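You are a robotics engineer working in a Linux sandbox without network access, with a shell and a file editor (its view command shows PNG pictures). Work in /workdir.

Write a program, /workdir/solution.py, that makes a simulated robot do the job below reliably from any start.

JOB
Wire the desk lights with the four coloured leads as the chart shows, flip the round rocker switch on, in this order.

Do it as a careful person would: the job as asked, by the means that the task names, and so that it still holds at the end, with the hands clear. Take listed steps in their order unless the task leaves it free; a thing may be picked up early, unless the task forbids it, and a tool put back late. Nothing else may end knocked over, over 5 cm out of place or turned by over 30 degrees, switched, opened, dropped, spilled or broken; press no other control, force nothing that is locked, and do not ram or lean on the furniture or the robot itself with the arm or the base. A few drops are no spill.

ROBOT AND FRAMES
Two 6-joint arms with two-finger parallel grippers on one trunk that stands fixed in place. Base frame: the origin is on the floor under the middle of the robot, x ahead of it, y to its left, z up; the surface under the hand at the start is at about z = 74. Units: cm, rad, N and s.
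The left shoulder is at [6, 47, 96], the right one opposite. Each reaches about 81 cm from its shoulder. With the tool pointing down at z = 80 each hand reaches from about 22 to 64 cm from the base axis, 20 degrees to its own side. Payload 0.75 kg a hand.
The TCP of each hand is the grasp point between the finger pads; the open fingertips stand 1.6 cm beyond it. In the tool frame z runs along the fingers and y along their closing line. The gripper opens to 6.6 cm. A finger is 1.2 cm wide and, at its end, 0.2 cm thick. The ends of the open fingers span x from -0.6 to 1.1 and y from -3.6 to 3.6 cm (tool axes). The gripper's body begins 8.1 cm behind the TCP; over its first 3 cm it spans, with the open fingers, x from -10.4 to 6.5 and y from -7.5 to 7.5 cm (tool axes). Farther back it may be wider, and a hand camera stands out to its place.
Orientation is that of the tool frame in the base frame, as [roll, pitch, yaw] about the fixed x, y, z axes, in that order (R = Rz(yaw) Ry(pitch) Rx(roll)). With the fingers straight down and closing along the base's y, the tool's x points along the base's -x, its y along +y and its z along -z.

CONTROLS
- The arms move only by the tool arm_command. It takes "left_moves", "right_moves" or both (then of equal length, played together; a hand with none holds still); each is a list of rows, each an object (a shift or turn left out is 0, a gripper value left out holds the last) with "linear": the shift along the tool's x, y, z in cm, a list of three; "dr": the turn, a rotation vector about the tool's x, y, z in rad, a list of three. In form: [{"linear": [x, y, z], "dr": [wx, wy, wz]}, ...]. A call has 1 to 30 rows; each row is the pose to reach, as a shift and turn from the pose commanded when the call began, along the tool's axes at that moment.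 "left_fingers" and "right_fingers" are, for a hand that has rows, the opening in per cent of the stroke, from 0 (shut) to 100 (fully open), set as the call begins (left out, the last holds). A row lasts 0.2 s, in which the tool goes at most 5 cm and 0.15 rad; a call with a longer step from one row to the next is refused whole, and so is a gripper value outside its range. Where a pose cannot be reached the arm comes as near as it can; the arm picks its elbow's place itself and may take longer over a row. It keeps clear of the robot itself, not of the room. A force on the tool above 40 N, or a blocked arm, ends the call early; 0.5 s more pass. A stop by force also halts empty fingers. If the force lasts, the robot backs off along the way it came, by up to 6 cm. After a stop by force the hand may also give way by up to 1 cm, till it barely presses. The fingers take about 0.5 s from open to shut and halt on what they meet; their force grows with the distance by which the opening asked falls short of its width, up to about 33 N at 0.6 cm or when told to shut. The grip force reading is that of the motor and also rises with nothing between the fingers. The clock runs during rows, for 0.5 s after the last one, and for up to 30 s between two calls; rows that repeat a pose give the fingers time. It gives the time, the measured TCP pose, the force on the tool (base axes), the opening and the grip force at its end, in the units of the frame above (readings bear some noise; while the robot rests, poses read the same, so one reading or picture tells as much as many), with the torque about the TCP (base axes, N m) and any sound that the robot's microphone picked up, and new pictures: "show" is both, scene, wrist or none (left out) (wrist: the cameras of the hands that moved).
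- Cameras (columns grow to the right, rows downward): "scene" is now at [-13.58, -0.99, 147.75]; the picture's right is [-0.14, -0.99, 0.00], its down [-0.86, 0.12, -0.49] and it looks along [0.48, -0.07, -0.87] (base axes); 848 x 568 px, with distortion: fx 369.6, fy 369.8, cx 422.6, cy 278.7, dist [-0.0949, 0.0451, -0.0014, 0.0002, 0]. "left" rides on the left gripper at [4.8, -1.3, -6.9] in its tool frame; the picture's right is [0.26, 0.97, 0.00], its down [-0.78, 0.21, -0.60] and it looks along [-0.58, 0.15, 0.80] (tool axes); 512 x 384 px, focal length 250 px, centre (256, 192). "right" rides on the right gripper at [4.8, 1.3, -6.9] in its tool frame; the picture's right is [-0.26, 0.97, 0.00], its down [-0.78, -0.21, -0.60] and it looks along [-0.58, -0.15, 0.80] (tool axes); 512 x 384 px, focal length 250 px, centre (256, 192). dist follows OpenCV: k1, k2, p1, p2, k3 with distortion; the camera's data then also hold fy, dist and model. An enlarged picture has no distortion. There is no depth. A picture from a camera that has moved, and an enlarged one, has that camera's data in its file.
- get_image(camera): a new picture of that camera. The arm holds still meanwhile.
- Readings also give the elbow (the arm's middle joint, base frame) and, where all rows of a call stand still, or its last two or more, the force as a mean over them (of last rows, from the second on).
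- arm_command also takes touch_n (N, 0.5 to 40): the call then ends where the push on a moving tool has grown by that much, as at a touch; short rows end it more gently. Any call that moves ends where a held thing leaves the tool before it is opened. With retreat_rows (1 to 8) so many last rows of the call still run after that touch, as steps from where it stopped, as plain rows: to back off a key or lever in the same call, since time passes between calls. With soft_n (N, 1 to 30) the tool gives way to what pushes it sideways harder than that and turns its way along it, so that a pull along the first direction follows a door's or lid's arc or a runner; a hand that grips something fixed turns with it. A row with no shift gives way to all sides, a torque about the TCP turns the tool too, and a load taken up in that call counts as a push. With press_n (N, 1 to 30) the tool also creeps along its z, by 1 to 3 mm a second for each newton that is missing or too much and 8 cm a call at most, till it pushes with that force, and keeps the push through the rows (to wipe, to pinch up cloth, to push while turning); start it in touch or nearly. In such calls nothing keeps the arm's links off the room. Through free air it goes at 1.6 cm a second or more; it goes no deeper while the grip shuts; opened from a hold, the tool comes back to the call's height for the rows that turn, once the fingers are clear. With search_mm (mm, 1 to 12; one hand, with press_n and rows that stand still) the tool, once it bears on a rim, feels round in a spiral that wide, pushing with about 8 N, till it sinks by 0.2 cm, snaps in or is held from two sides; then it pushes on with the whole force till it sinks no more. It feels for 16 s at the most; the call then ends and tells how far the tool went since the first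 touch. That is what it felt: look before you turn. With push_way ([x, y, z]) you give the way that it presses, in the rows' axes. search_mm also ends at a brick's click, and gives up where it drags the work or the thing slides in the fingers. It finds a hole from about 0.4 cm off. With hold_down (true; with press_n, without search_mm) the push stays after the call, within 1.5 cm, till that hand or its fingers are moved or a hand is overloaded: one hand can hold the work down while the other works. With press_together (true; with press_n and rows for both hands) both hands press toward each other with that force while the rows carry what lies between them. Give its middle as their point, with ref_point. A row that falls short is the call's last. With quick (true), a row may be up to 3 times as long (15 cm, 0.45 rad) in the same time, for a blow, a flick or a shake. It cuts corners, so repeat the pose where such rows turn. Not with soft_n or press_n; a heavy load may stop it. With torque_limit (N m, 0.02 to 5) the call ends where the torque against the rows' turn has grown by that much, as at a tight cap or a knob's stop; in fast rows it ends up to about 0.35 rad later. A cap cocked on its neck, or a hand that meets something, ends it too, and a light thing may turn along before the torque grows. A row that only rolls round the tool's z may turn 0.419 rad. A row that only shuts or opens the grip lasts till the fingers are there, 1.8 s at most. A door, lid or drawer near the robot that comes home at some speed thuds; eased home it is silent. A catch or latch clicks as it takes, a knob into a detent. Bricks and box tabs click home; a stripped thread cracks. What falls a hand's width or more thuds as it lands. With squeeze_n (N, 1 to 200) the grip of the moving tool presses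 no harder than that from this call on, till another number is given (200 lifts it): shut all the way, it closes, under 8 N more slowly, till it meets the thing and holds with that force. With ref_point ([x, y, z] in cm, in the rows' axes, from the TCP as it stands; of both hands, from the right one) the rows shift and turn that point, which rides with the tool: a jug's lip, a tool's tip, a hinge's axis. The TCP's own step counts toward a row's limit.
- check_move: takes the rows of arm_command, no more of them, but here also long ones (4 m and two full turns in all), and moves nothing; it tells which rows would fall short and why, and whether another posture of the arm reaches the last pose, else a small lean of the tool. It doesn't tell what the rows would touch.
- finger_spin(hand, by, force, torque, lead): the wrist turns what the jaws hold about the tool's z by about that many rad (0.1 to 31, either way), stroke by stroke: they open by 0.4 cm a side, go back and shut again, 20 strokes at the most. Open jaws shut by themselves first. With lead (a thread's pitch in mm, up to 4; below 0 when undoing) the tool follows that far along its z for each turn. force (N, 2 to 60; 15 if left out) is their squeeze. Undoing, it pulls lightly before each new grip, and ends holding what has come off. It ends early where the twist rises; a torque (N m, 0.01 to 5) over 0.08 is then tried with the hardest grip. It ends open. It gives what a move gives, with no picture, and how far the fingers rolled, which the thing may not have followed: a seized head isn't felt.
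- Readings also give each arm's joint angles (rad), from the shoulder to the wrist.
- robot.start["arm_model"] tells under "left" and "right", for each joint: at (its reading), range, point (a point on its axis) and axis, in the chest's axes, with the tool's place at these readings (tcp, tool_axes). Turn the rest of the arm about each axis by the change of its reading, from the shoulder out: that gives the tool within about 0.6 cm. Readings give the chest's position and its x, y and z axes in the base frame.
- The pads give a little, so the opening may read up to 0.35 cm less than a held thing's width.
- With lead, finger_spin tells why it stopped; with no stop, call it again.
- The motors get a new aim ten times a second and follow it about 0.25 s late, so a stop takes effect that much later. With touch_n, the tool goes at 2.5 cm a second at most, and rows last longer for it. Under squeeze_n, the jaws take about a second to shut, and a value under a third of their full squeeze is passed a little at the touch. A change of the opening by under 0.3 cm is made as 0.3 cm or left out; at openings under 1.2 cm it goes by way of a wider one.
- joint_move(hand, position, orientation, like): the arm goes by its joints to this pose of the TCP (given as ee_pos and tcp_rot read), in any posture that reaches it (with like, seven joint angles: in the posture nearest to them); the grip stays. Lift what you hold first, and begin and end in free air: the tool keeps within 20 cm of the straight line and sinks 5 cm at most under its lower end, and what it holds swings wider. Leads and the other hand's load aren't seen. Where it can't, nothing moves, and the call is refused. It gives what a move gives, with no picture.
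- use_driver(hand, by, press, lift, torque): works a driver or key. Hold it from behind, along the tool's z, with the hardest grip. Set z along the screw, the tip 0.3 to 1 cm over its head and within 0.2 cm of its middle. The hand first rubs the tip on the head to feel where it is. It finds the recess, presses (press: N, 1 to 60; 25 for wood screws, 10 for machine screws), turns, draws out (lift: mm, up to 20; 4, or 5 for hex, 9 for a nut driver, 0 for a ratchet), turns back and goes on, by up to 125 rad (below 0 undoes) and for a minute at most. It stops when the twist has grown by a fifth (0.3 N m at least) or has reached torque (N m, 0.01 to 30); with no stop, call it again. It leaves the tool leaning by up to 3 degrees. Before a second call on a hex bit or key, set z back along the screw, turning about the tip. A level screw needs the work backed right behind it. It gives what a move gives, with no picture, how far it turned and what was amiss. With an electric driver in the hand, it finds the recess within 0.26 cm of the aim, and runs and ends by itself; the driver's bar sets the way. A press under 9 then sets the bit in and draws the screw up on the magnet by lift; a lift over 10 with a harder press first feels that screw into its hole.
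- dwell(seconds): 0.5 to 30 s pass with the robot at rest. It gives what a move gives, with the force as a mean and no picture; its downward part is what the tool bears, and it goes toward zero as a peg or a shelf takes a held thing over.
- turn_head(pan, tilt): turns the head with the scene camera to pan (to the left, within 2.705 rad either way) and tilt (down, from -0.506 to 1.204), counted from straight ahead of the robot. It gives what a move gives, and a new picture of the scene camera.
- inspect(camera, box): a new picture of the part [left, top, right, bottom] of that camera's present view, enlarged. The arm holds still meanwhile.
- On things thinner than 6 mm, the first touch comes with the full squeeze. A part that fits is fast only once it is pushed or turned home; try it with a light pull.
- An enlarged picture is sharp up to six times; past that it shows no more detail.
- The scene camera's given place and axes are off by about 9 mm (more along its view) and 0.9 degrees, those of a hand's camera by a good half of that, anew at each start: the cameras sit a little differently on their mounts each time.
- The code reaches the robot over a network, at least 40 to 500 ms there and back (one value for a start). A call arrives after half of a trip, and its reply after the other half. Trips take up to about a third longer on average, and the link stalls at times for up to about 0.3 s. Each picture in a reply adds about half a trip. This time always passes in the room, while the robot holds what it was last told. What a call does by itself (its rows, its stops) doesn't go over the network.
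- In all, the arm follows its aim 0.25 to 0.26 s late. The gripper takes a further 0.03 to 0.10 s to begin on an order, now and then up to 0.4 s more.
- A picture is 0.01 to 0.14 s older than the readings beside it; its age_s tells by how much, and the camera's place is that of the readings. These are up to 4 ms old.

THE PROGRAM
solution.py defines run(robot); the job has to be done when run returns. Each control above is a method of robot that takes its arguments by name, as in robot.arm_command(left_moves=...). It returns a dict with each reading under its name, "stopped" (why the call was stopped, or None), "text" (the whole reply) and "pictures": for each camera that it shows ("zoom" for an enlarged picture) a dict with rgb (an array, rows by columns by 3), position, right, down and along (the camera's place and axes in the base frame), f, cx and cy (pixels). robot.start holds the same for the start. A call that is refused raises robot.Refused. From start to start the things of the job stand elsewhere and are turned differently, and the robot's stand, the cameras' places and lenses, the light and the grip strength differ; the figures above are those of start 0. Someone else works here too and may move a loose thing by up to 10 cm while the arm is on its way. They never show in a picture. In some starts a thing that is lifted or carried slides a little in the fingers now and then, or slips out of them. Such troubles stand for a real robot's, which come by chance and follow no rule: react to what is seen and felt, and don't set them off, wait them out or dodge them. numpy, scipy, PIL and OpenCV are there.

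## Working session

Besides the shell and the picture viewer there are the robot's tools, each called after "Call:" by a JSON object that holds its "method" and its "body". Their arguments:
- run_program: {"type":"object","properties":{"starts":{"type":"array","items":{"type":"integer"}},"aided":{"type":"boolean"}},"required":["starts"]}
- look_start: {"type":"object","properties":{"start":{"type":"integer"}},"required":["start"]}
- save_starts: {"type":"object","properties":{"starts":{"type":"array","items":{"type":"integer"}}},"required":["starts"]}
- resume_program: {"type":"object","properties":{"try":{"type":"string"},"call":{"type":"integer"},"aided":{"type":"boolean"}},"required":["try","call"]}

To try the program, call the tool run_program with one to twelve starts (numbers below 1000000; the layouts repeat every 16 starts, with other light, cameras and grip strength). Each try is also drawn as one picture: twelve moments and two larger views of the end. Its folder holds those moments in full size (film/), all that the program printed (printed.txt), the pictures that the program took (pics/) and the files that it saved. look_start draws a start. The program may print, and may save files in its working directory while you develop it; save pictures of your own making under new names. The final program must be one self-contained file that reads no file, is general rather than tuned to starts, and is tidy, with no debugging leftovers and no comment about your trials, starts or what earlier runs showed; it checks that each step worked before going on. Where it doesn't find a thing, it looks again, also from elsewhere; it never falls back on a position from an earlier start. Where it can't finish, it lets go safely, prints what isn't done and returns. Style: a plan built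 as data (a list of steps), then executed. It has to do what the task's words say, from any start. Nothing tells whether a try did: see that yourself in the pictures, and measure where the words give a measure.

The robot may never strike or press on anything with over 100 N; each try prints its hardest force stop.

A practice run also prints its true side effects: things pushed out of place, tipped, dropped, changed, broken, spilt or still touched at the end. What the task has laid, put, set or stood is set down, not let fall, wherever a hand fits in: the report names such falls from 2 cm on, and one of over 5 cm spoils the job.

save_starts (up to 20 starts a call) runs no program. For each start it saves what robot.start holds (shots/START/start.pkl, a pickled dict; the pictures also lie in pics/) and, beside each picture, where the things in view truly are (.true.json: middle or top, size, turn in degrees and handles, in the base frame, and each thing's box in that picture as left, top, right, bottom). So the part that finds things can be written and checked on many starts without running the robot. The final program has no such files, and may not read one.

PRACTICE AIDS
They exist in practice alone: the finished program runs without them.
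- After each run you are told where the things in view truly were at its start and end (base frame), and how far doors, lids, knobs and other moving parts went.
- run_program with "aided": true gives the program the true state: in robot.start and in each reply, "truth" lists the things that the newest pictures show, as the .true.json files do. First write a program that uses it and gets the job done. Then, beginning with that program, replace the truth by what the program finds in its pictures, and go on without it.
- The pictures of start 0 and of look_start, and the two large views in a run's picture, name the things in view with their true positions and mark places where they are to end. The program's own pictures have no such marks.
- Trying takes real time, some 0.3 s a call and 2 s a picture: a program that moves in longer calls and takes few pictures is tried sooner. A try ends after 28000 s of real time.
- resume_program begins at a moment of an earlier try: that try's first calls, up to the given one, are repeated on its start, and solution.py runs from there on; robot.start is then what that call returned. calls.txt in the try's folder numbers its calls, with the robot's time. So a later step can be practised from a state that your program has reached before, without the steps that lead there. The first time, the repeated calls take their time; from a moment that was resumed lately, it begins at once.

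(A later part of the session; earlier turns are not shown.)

View /workdir/tmp/m0.png

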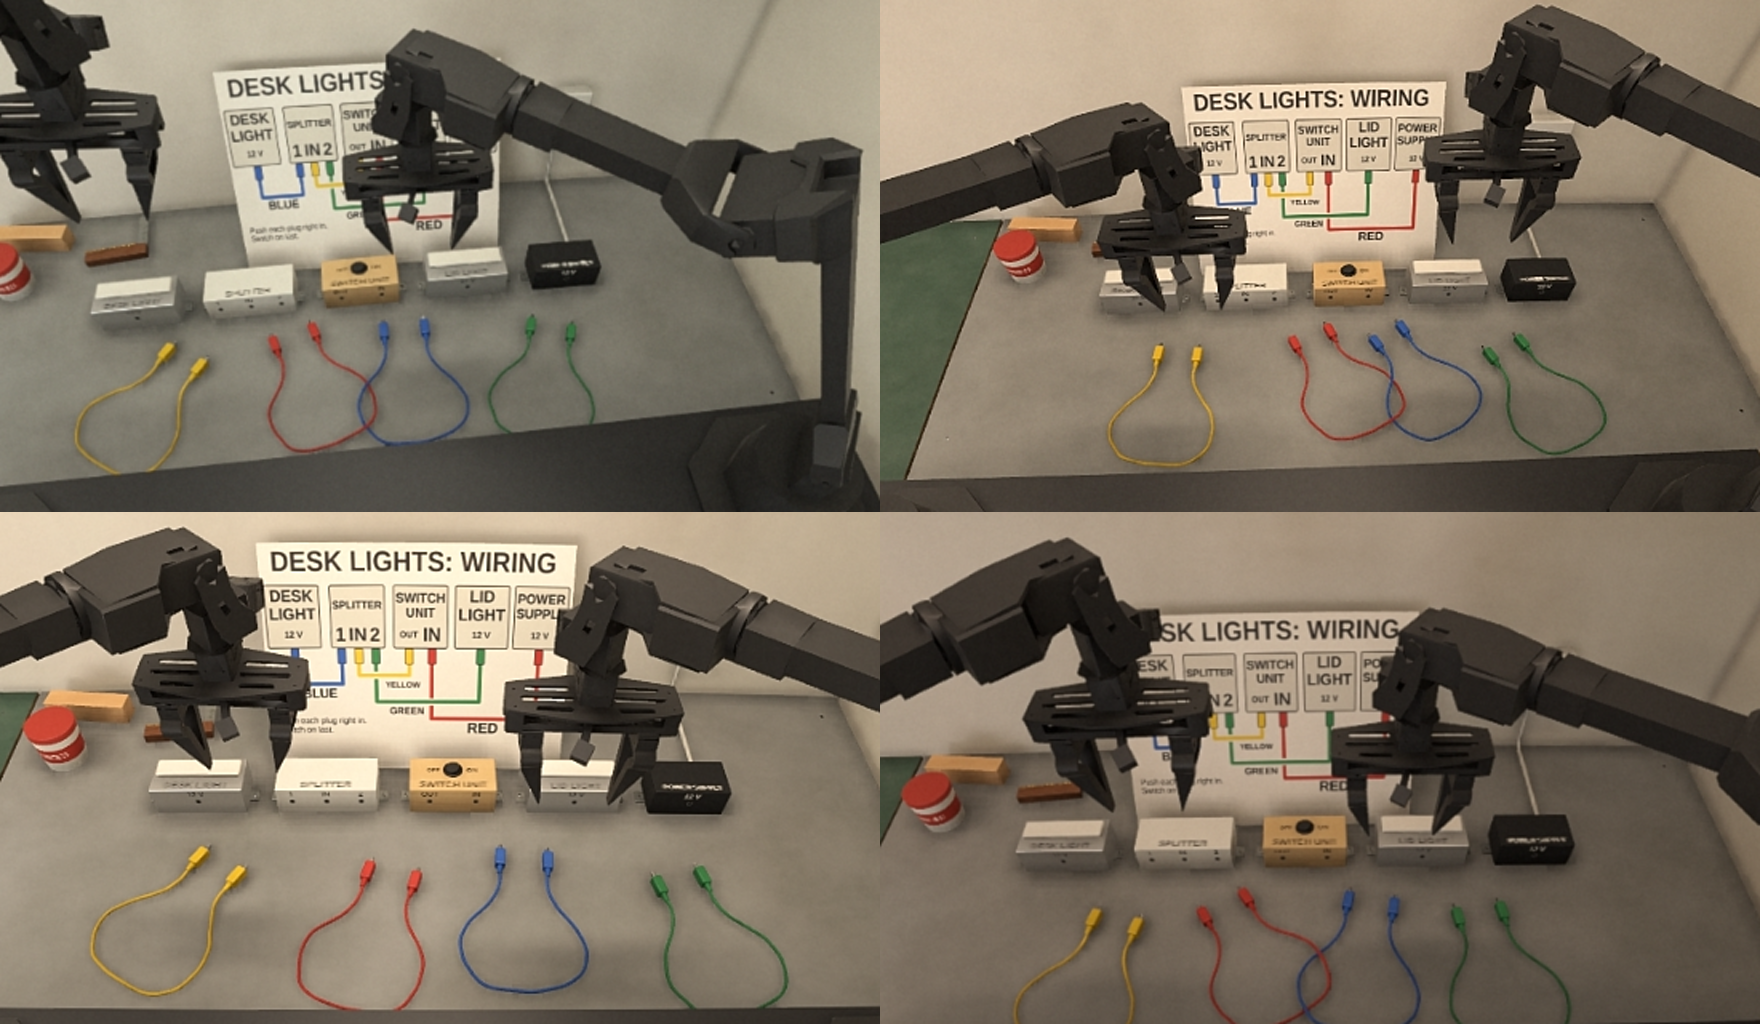

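View /workdir/tmp/m1.png

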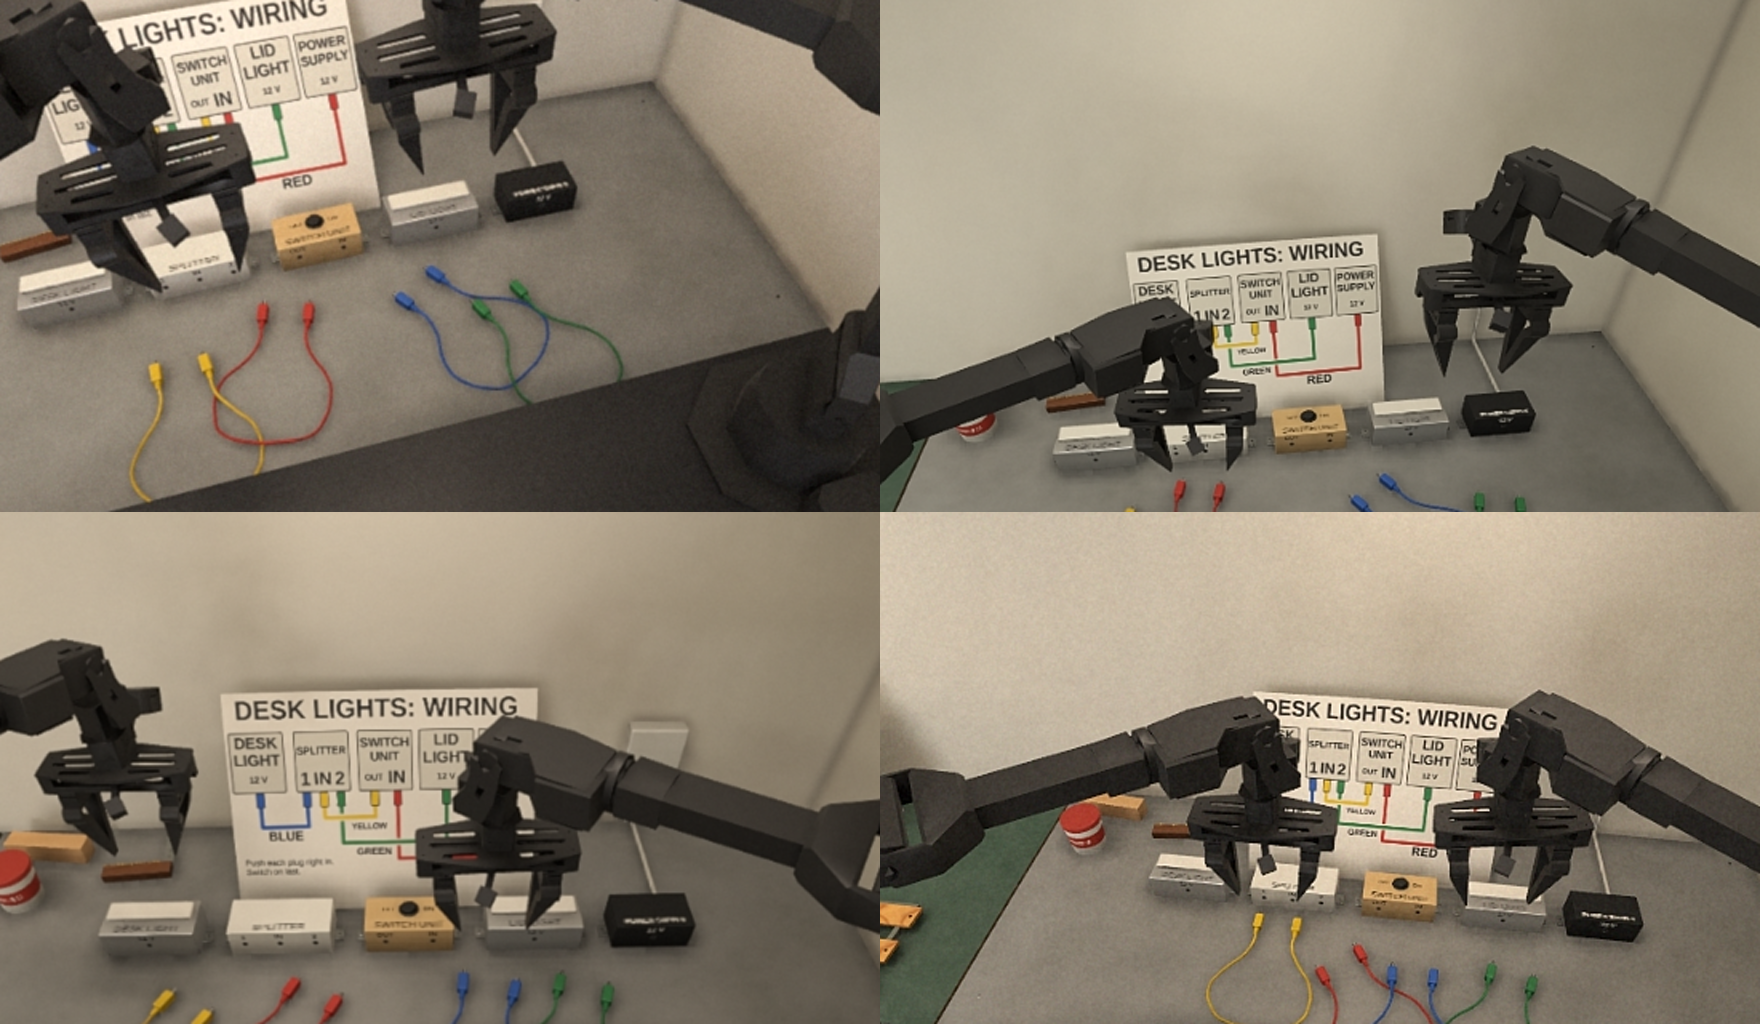

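View /workdir/tmp/m2.png

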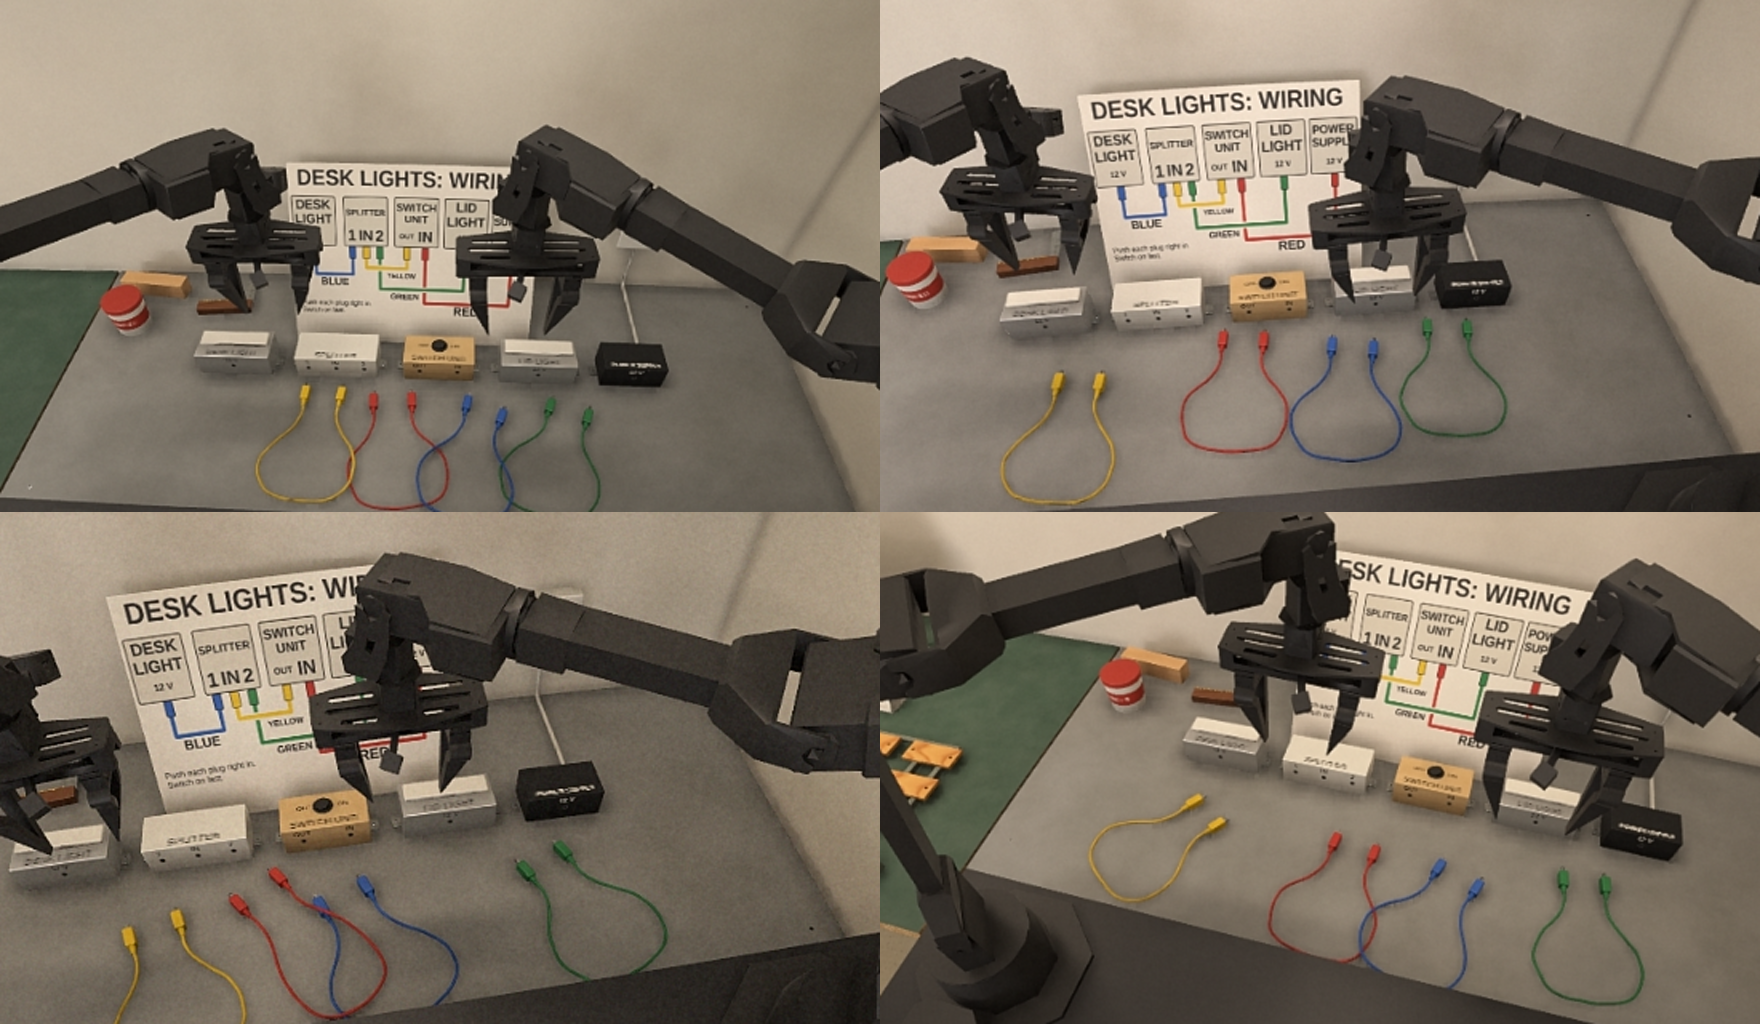

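View /workdir/tmp/m3.png

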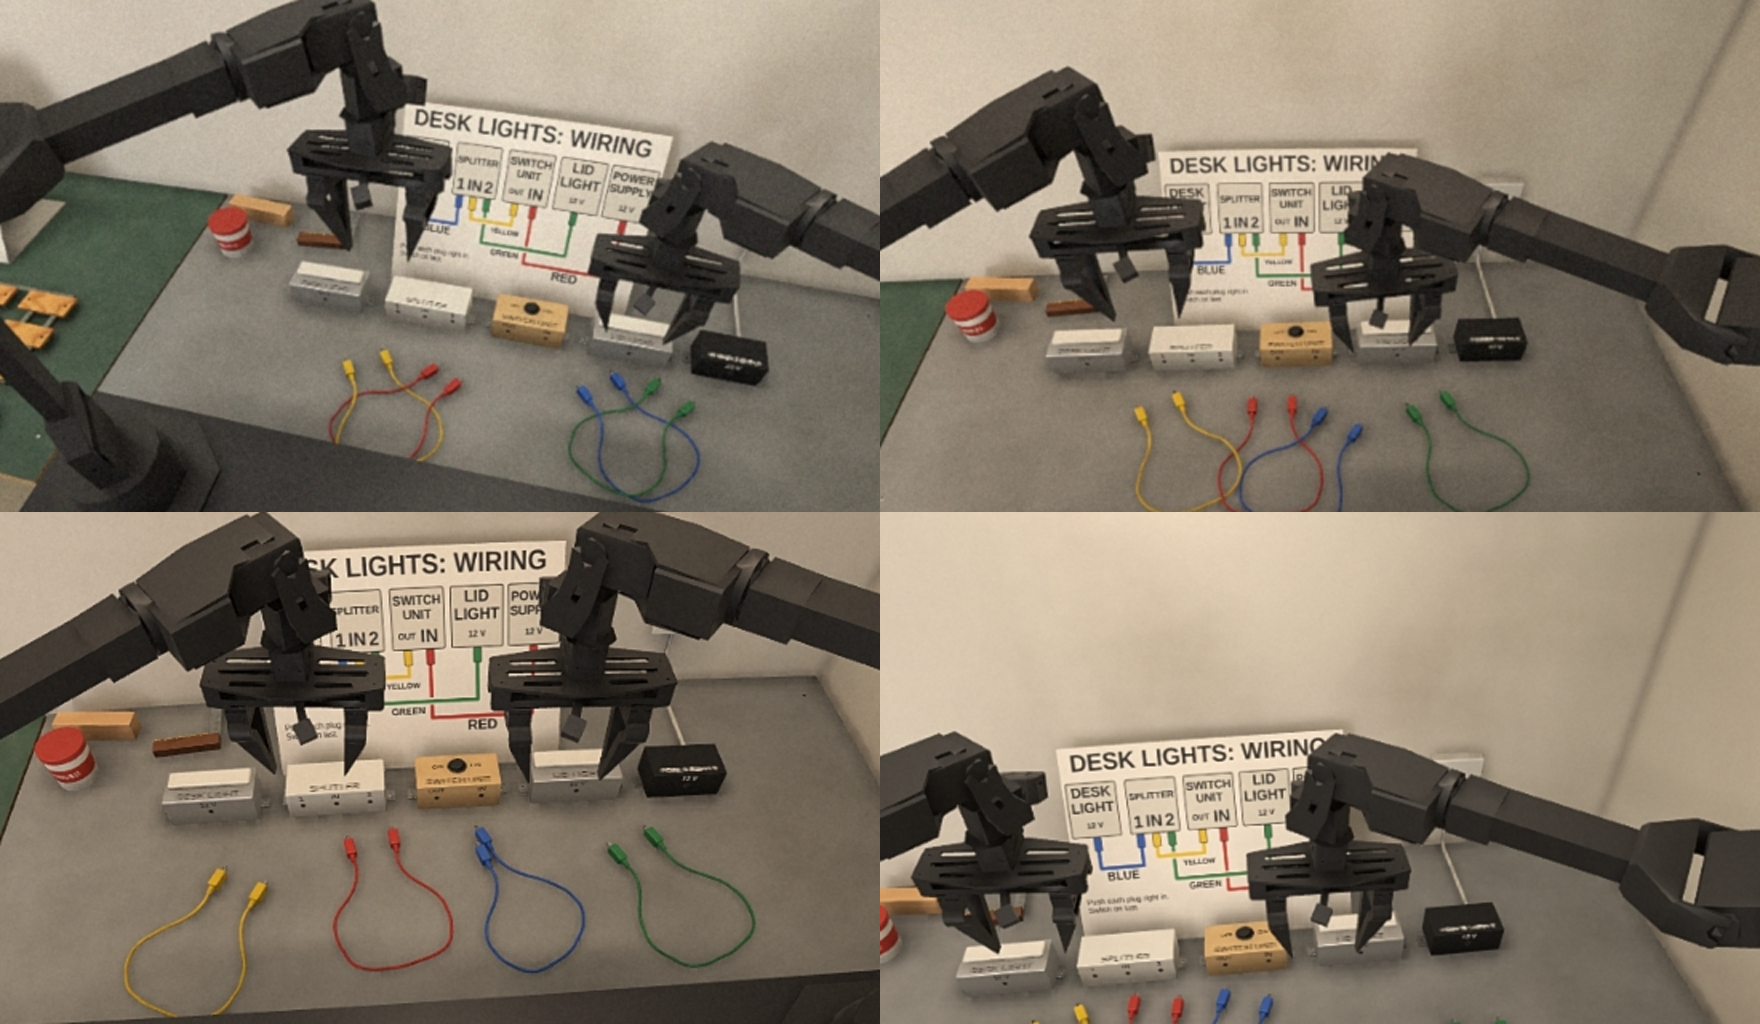

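```bash
cd /workdir; cat > tmp/base.py <<'E'
import numpy as np, cv2, pickle, os
from scipy.spatial.transform import Rotation as Rot
np.set_printoptions(precision=2,suppress=True,linewidth=200)
DOWN=np.diag([-1.,1,-1])
def ori(yaw=0,pitch=0):
    return Rot.from_euler('z',yaw).as_matrix()@Rot.from_euler('y',-pitch).as_matrix()@DOWN
class A:
    def __init__(s,robot):
        s.r=robot; s.last=robot.start
        s.cmd={h:s.pose(h) for h in('left','right')}
    def pose(s,h):
        return np.array(s.last[h+'_ee_pos'],float),Rot.from_euler('xyz',s.last[h+'_tcp_rot']).as_matrix()
    def move(s,h,p,R=None,step=3.0,hold=0,**kw):
        p0,R0=s.cmd[h]
        if R is None:R=R0
        p=np.array(p,float)
        d=R0.T@(p-p0); w=Rot.from_matrix(R0.T@R).as_rotvec()
        n=int(max(1,np.ceil(np.linalg.norm(d)/step),np.ceil(np.linalg.norm(w)/0.12)))
        rows=[{'linear':list(map(float,d*(i+1)/n)),'dr':list(map(float,w*(i+1)/n))} for i in range(n)]
        rows+= [rows[-1]]*hold
        if 'fingers' in kw: kw[h+'_fingers']=kw.pop('fingers')
        s.last=s.r.arm_command(**{h+'_moves':rows},**kw)
        s.cmd[h]=(p,R)
        q,Q=s.pose(h)
        print(h,'cmd',p,'err',q-p,'rot',np.degrees(Rot.from_matrix(Q@R.T).as_rotvec()),'F',s.last[h+'_force'],'w',s.last[h+'_grip_width'],s.last['stopped'],'t',s.last['time_s'])
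        return s.last
E
cat tmp/base.py > solution.py; cat >> solution.py <<'E'
def run(robot):
    print(os.getcwd(),os.listdir('.'))
    a=A(robot)
    print(robot.start.keys()); print(robot.start.get('truth'))
    a.move('left',[30,45,100],ori())
    a.move('right',[30,-42,100],ori())
    r=robot.turn_head(pan=0,tilt=0.85)
    print(r['text'])
    r=robot.inspect(camera='scene',box=[320,120,530,280])
    print(r['text'],{k:(v if k!='rgb' else v.shape) for k,v in r['pictures']['zoom'].items()})
    r=robot.inspect(camera='scene',box=[250,230,430,350])
    r=robot.inspect(camera='scene',box=[420,230,600,350])
    r=a.move('right',[42,0,85],ori(),show='wrist')
    r=a.move('right',[44,0,79],ori(),show='wrist')
    print(r['text'],r.get('truth'))
    r=robot.inspect(camera='right',box=[156,100,356,250])
    print(r['text'],{k:(v if k!='rgb' else v.shape) for k,v in r['pictures']['zoom'].items()})
    r=a.move('right',[44,-28,79],ori(),show='wrist')
    r=a.move('right',[44,-28,79],ori(),show='wrist',fingers=0,hold=3)
    r=a.move('right',[44,-28,79],ori(),show='wrist',fingers=40,hold=3)
    r=a.move('right',[44,-28,81],ori(0,0.5),show='both')
E
```

```text
(no output)
```

Call:
{"method": "run_program", "body": {"starts": [0], "aided": true}}

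```text
start 0: the program ran to its end; ended at 21 s after 13 calls; force stops 0; side effects: none; picture: runs/003_start0/film.png
truly, at the start (base frame, cm): blue lead middle [29.4, -4.5, 74.3]; blue plug middle [41.8, -1.4, 74.7], turned -92.0 degrees; blue plug middle [41.8, -7.9, 74.7], turned -91.0 degrees; red lead middle [30.3, 8.9, 74.3]; red plug middle [41.3, 15.6, 74.7], turned -73.0 degrees; red plug middle [43.1, 9.4, 74.7], turned -73.0 degrees; green lead middle [27.5, -23.7, 74.3]; green plug middle [40.2, -24.6, 74.7], turned -108.0 degrees; green plug middle [38.2, -30.7, 74.7], turned -108.0 degrees; yellow lead middle [29.9, 36.5, 74.3]; yellow plug middle [41.9, 32.4, 74.7], turned -123.0 degrees; yellow plug middle [38.4, 27.0, 74.7], turned -123.0 degrees; round rocker switch middle [51.8, 1.5, 79.0], turned to -10.0 degrees (shut -10.0, open 10.0); wiring chart middle [65.2, -1.4, 87.3], turned -91.0 degrees
truly, at the end (base frame, cm): blue lead middle [29.4, -4.5, 74.3]; blue plug middle [41.8, -1.4, 74.7], turned -92.0 degrees; blue plug middle [41.8, -7.9, 74.7], turned -91.0 degrees; red lead middle [30.3, 8.9, 74.3]; red plug middle [41.3, 15.6, 74.7], turned -73.0 degrees; red plug middle [43.1, 9.4, 74.7], turned -73.0 degrees; green lead middle [27.5, -23.7, 74.3]; green plug middle [40.2, -24.6, 74.7], turned -108.0 degrees; green plug middle [38.2, -30.7, 74.7], turned -108.0 degrees; yellow lead middle [29.9, 36.5, 74.3]; yellow plug middle [41.9, 32.4, 74.7], turned -123.0 degrees; yellow plug middle [38.4, 27.0, 74.7], turned -123.0 degrees; round rocker switch middle [51.8, 1.5, 79.0], turned to -10.0 degrees (shut -10.0, open 10.0); wiring chart middle [65.2, -1.4, 87.3], turned -91.0 degrees; hinge tub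 middle [59.5, 60.0, 77.4], turned -90.0 degrees; try square middle [67.6, 43.6, 74.7], turned -85.0 degrees
truly, parts that move: round rocker switch turns from -10 (shut) to 10 (open) degrees: -10 at the start, -10 to -10 on the way, -10 at the end
14.9, 74.7], [23.3, 13.2, 74.2], [26.9, 1.3, 74.5]], 'top_z': 74.7}, {'name': 'red plug', 'centre': [41.3, 15.6, 74.7], 'size': [1.4, 1.4, 4.8], 'yaw': -73.0, 'tilt': 90, 'foot_top_z': [74.0, 75.4]}, {'name': 'red plug', 'centre': [43.1, 9.4, 74.7], 'size': [1.4, 1.4, 4.8], 'yaw': -73.0, 'tilt': 90, 'foot_top_z': [74.0, 75.4]}, {'name': 'green lead', 'centre': [27.5, -23.7, 74.3], 'corners': [[38.1, -23.9, 74.7], [23.8, -16.4, 74.2], [20.4, -27.9, 74.2], [36.1, -30.0, 74.7]], 'top_z': 74.7}, {'name': 'green plug', 'centre': [40.2, -24.6, 74.7], 'size': [1.4, 1.4, 4.8], 'yaw': -108.0, 'tilt': 90, 'foot_top_z': [74.0, 75.4]}, {'name': 'green plug', 'centre': [38.2, -30.7, 74.7], 'size': [1.4, 1.4, 4.8], 'yaw': -108.0, 'tilt': 90, 'foot_top_z': [74.0, 75.4]}, {'name': 'yellow lead', 'centre': [29.9, 36.5, 74.3], 'corners': [[40.1, 33.6, 74.7], [28.3, 44.4, 74.2], [21.9, 34.4, 74.2], [36.5, 28.3, 74.7]], 'top_z': 74.7}, {'name': 'yellow plug', 'centre': [41.9, 32.4, 74.7], 'size': [1.4, 1.4, 4.8], 'yaw': -123.0, 'tilt': 90, 'foot_top_z': [74.0, 75.4]}, {'name': 'yellow plug', 'centre': [38.4, 27.0, 74.7], 'size': [1.4, 1.4, 4.8], 'yaw': -123.0, 'tilt': 90, 'foot_top_z': [74.0, 75.4]}, {'name': 'round rocker switch', 'centre': [51.8, 1.5, 79.0], 'moves': 'turns', 'axis': [1.0, 0.0, 0.0], 'pivot': [51.8, 1.5, 78.7], 'now': -10.0, 'shut_open': [-10.0, 10.0]}, {'name': 'wiring chart', 'centre': [65.2, -1.4, 87.3], 'size': [42.0, 17.8, 26.5], 'yaw': -91.0, 'tilt': 0, 'foot_top_z': [74.0, 100.5]}, {'name': 'hinge tub', 'centre': [59.5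, 60.0, 77.4], 'size': [7.3, 7.3, 6.8], 'yaw': -90.0, 'tilt': 0, 'foot_top_z': [74.0, 80.8]}, {'name': 'try square', 'centre': [67.6, 43.6, 74.7], 'size': [10.5, 9.7, 1.5], 'yaw': -85.0, 'tilt': 0, 'foot_top_z': [74.0, 75.5]}]
2.56 times; it has an f, cx and cy of its own {'position': array([38.91,  1.54, 88.54]), 'right': array([0.26, 0.97, 0.02]), 'down': array([ 0.77, -0.22,  0.6 ]), 'along': array([ 0.59, -0.13, -0.8 ]), 'f': 640.0, 'cx': 256.0, 'cy': 235.5, 'age_s': 0.112, 'rgb': (384, 512, 3)}
right cmd [ 44. -28.  79.] err [-0.68 -0.02  0.49] rot [ 0.21  0.8  -0.09] F [4.5, 1.9, -2.6] w 6.6 None t 15.4
right cmd [ 44. -28.  79.] err [-0.78 -0.01  0.51] rot [ 0.38  0.63 -0.03] F [5.1, 2.1, -2.4] w 0.0 None t 17.3
right cmd [ 44. -28.  79.] err [-0.8   0.01  0.53] rot [0.49 0.63 0.09] F [1.9, 1.3, -1.6] w 2.6 None t 19.1
right cmd [ 44. -28.  81.] err [-0.64 -0.04  0.45] rot [ 0.54  0.63 -0.38] F [2.7, 2.1, -2.8] w 2.6 None t 20.8
```

```bash
cd /workdir; ls -R runs/003_start0; cat runs/003_start0/calls.txt; cut -c1-300 runs/003_start0/printed.txt
```

```text
runs/003_start0:
calls.txt
film
film.png
pics
printed.txt
solution.py

runs/003_start0/film:
00_0s.png
01_5s.png
02_5s.png
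03_7s.png
04_7s.png
05_12s.png
06_12s.png
07_19s.png
08_19s.png
09_21s.png
10_21s.png
11_21s.png

runs/003_start0/pics:
000_left.json
000_left.png
000_right.json
000_right.png
000_scene.json
000_scene.png
004_scene.json
004_scene.png
005_zoom.json
005_zoom.png
006_zoom.json
006_zoom.png
007_zoom.json
007_zoom.png
008_right.json
008_right.png
009_right.json
009_right.png
011_zoom.json
011_zoom.png
012_right.json
012_right.png
013_right.json
013_right.png
014_right.json
014_right.png
016_right.json
016_right.png
016_scene.json
016_scene.png
1 2.2 s arm_command
2 5.3 s arm_command
3 6.5 s turn_head
4 6.8 s inspect
5 7.0 s inspect
6 7.2 s inspect
7 11.1 s arm_command
8 12.4 s arm_command
9 12.7 s inspect
10 15.4 s arm_command
11 17.3 s arm_command
12 19.1 s arm_command
13 20.8 s arm_command
/workdir/runs/003_start0 ['.link', 'solution.py', 'printed.txt', 'pics']
dict_keys(['stopped', 'text', 'time_s', 'left_ee_pos', 'left_tcp_rot', 'left_force', 'left_torque', 'left_grip_width', 'left_grip_force', 'left_joint angles', 'left_elbow', 'right_ee_pos', 'right_tcp_rot', 'right_force', 'right_torque', 'right_grip_width', 'right_grip_force', 'right_joint angles', '
[{'name': 'blue lead', 'centre': [29.4, -4.5, 74.3], 'corners': [[39.5, -7.9, 74.7], [39.6, -1.4, 74.7], [23.4, 0.9, 74.2], [24.6, -11.3, 74.2]], 'top_z': 74.7}, {'name': 'blue plug', 'centre': [41.8, -1.4, 74.7], 'size': [1.4, 1.4, 4.8], 'yaw': -92.0, 'tilt': 89, 'foot_top_z': [74.0, 75.4]}, {'name
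left cmd [ 30.  45. 100.] err [ 0.22 -0.27  0.07] rot [-0.38  0.23  0.09] F [2.9, -0.4, 1.8] w 6.6 None t 2.2
right cmd [ 30. -42. 100.] err [ 0.14  0.01 -0.38] rot [ 0.61  0.4  -0.09] F [3.5, 0.0, 0.8] w 6.6 None t 5.3
time_s: 6.5
left_ee_pos: [30.15, 44.74, 100.02]
left_tcp_rot: [-3.135, -0.005, -3.14]
left_force: [4.2, -1.2, 1.6]
left_torque: [0.08, 0.08, 0.01]
left_grip_width: 6.6
left_grip_force: 0.0
left_joint angles: [0.087, -0.36, 0.0, 2.138, 0.009, 1.368, 0.086]
left_elbow: [1.01, 47.4, 126.22]
right_ee_pos: [30.1, -41.98, 99.59]
right_tcp_rot: [3.129, -0.007, 3.14]
right_force: [3.5, 0.9, 1.2]
right_torque: [-0.04, 0.09, -0.01]
right_grip_width: 6.6
right_grip_force: 0.0
right_joint angles: [0.195, -0.344, 0.0, 2.14, 0.014, 1.353, 0.194]
right_elbow: [1.58, -47.91, 126.32]
chest position: [0.01, -0.0, 96.02]
chest axes: [[1.0, 0.0, 0.0], [0.0, 1.0, 0.0], [0.0, 0.0, 1.0]]
head pan, tilt: [-0.002, 0.848]
3.50 times; it has an f, cx and cy of its own {'position': array([-12.03,  -0.01, 149.44]), 'right': array([-0., -1.,  0.]), 'down': array([-0.75,  0.  , -0.66]), 'along': array([ 0.66, -0.  , -0.75]), 'f': 1293.9, 'cx': 415.3, 'cy': 566.8, 'age_s': 0.1, 'rgb': (572, 848, 3)}
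right cmd [42.  0. 85.] err [ 0.12 -0.06  0.08] rot [-0.03  0.29  0.09] F [-4.7, -6.3, -0.1] w 6.6 None t 11.1
right cmd [44.  0. 79.] err [-0.09  0.45  2.59] rot [ 1.29 -0.8  -0.08] F [-7.5, -8.3, 3.0] w 6.6 None t 12.4
time_s: 12.4
left_ee_pos: [30.11, 44.74, 100.0]
left_tcp_rot: [-3.135, -0.005, -3.14]
left_force: [3.0, -0.4, 1.3]
left_torque: [0.02, 0.08, 0.01]
left_grip_width: 6.6
left_grip_force: 0.1
left_joint angles: [0.087, -0.361, 0.0, 2.14, 0.009, 1.367, 0.086]
left_elbow: [1.01, 47.4, 126.22]
right_ee_pos: [43.91, 0.45, 81.59]
right_tcp_rot: [3.119, 0.014, 3.14]
right_force: [-7.5, -8.3, 3.0]
right_torque: [0.09, -0.05, -0.03]
right_grip_width: 6.6
right_grip_force: 0.0
right_joint angles: [0.895, 1.222, 0.0, 0.319, 0.005, 1.574, 0.895]
right_elbow: [24.91, -23.4, 100.71]
right hand out of reach, approached as far as the arm can: row 3 (row 3: joint 2 at its end (1 is at the shoulder); short by 1.2 cm and 0.0 rad)
right joints allow a turn about the tool's z of: [2.094, -3.84]
chest position: [0.01, -0.0, 96.02]
chest axes: [[1.0, 0.0, 0.0], [0.0, 1.0, 0.0], [0.0, 0.0, 1.0]]
head pan, tilt: [-0.002, 0.848] [{'name': 'blue lead', 'centre': [29.4, -4.5, 74.3], 'corners': [[39.5, -7.9, 74.7], [39.6, -1.4, 74.7], [23.4, 0.9, 74.2], [24.6, -11.3, 74.2]], 'top_z': 74.7}, {'name': 'blue plug', 'centre': [41.8, -1.4, 74.7], 'size': [1.4, 1.4, 4.8], 'yaw': -92.0, 'tilt': 89, 'fo
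2.56 times; it has an f, cx and cy of its own {'position': array([38.91,  1.54, 88.54]), 'right': array([0.26, 0.97, 0.02]), 'down': array([ 0.77, -0.22,  0.6 ]), 'along': array([ 0.59, -0.13, -0.8 ]), 'f': 640.0, 'cx': 256.0, 'cy': 235.5, 'age_s': 0.112, 'rgb': (384, 512, 3)}
right cmd [ 44. -28.  79.] err [-0.68 -0.02  0.49] rot [ 0.21  0.8  -0.09] F [4.5, 1.9, -2.6] w 6.6 None t 15.4
right cmd [ 44. -28.  79.] err [-0.78 -0.01  0.51] rot [ 0.38  0.63 -0.03] F [5.1, 2.1, -2.4] w 0.0 None t 17.3
right cmd [ 44. -28.  79.] err [-0.8   0.01  0.53] rot [0.49 0.63 0.09] F [1.9, 1.3, -1.6] w 2.6 None t 19.1
right cmd [ 44. -28.  81.] err [-0.64 -0.04  0.45] rot [ 0.54  0.63 -0.38] F [2.7, 2.1, -2.8] w 2.6 None t 20.8
```

View /workdir/runs/003_start0/film.png

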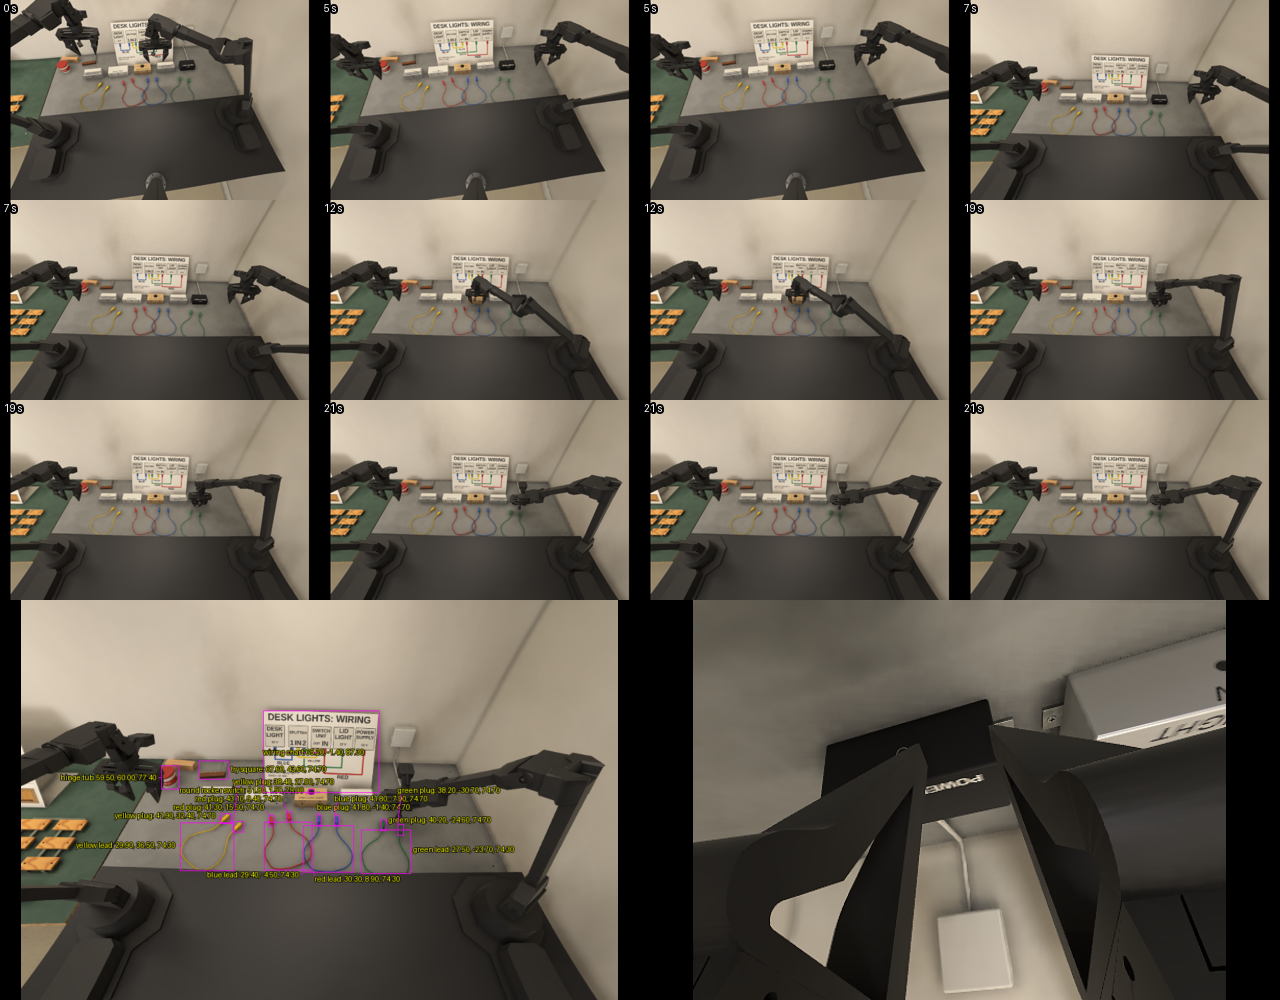

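View /workdir/runs/003_start0/pics/004_scene.png

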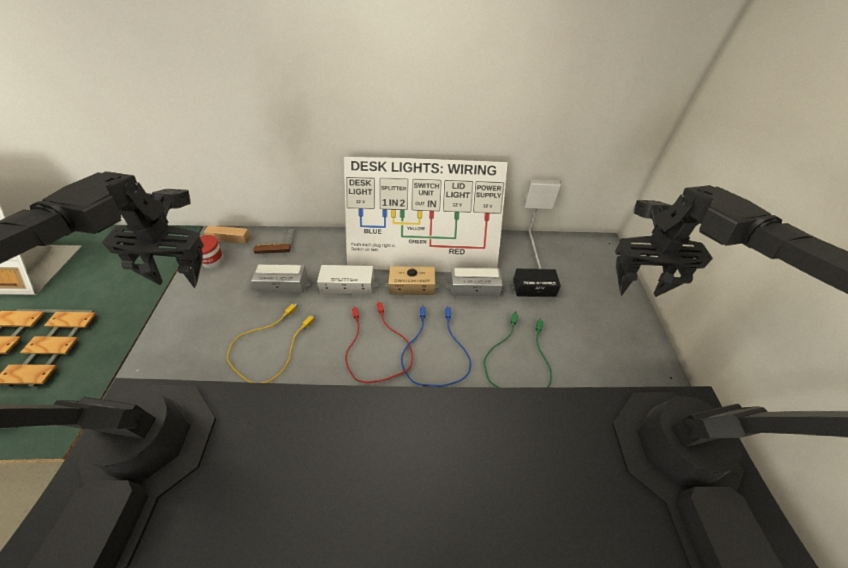

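View /workdir/runs/003_start0/pics/005_zoom.png

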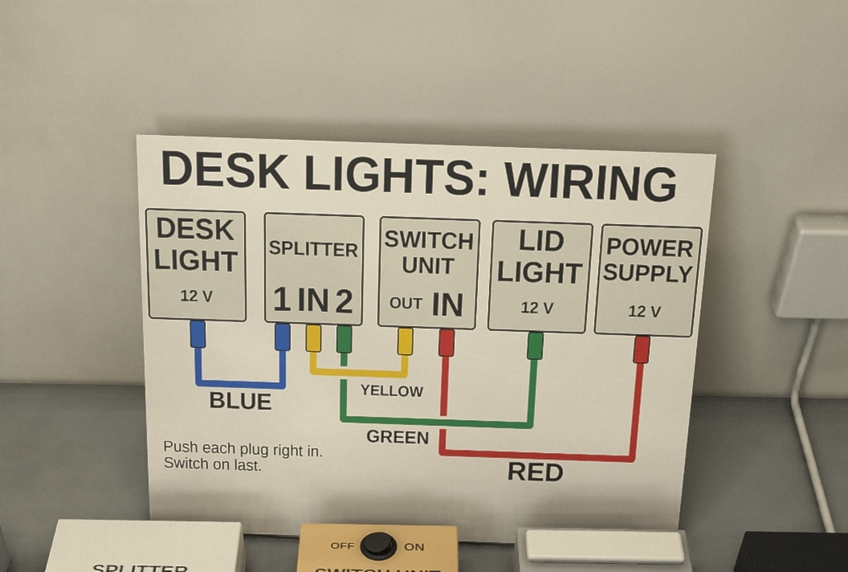

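View /workdir/runs/003_start0/pics/007_zoom.png

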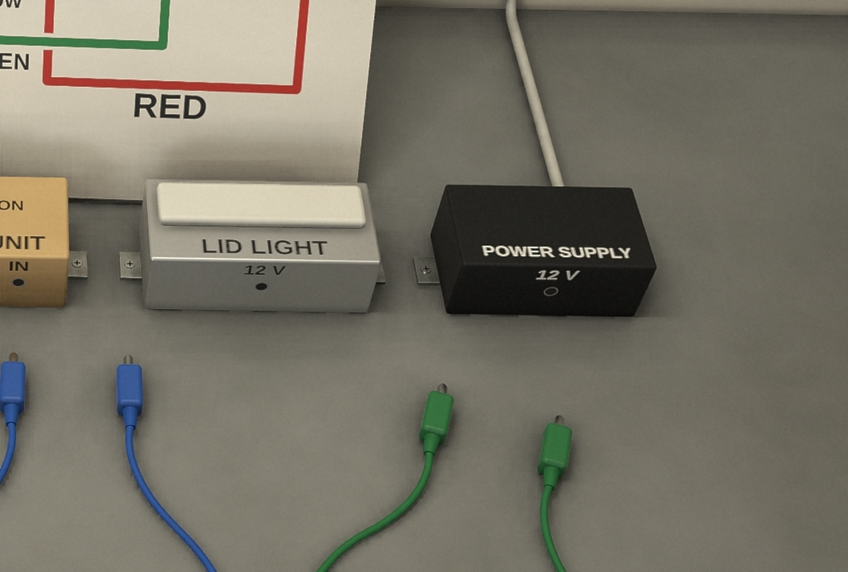

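```bash
cd /workdir; cat > tmp/mont.py <<'E'
import sys,cv2,numpy as np,os
def mont(files,out,cols=3,scale=1.0,size=None):
    ims=[]
    for f in files:
        im=cv2.imread(f) if isinstance(f,str) else f
        if size: 
            k=min(size[0]/im.shape[1],size[1]/im.shape[0]); im=cv2.resize(im,None,fx=k,fy=k,interpolation=cv2.INTER_AREA if k<1 else cv2.INTER_CUBIC)
        elif scale!=1: im=cv2.resize(im,None,fx=scale,fy=scale,interpolation=cv2.INTER_CUBIC)
        if isinstance(f,str): cv2.putText(im,os.path.basename(f)[:-4],(3,14),0,0.5,(0,255,255),1)
        ims.append(im)
    H=max(i.shape[0] for i in ims);W=max(i.shape[1] for i in ims)
    rows=(len(ims)+cols-1)//cols
    M=np.zeros((rows*H,cols*W,3),np.uint8)
    for k,i in enumerate(ims): M[k//cols*H:k//cols*H+i.shape[0],k%cols*W:k%cols*W+i.shape[1]]=i
    cv2.imwrite(out,M)
if __name__=='__main__':
    mont(sys.argv[3:],'/workdir/tmp/o.png',int(sys.argv[1]),size=(int(sys.argv[2]),int(int(sys.argv[2])*.75)))
E
cd runs/003_start0/pics; python3 /workdir/tmp/mont.py 3 600 008_right.png 009_right.png 011_zoom.png 012_right.png 013_right.png 014_right.png
```

```text
(no output)
```

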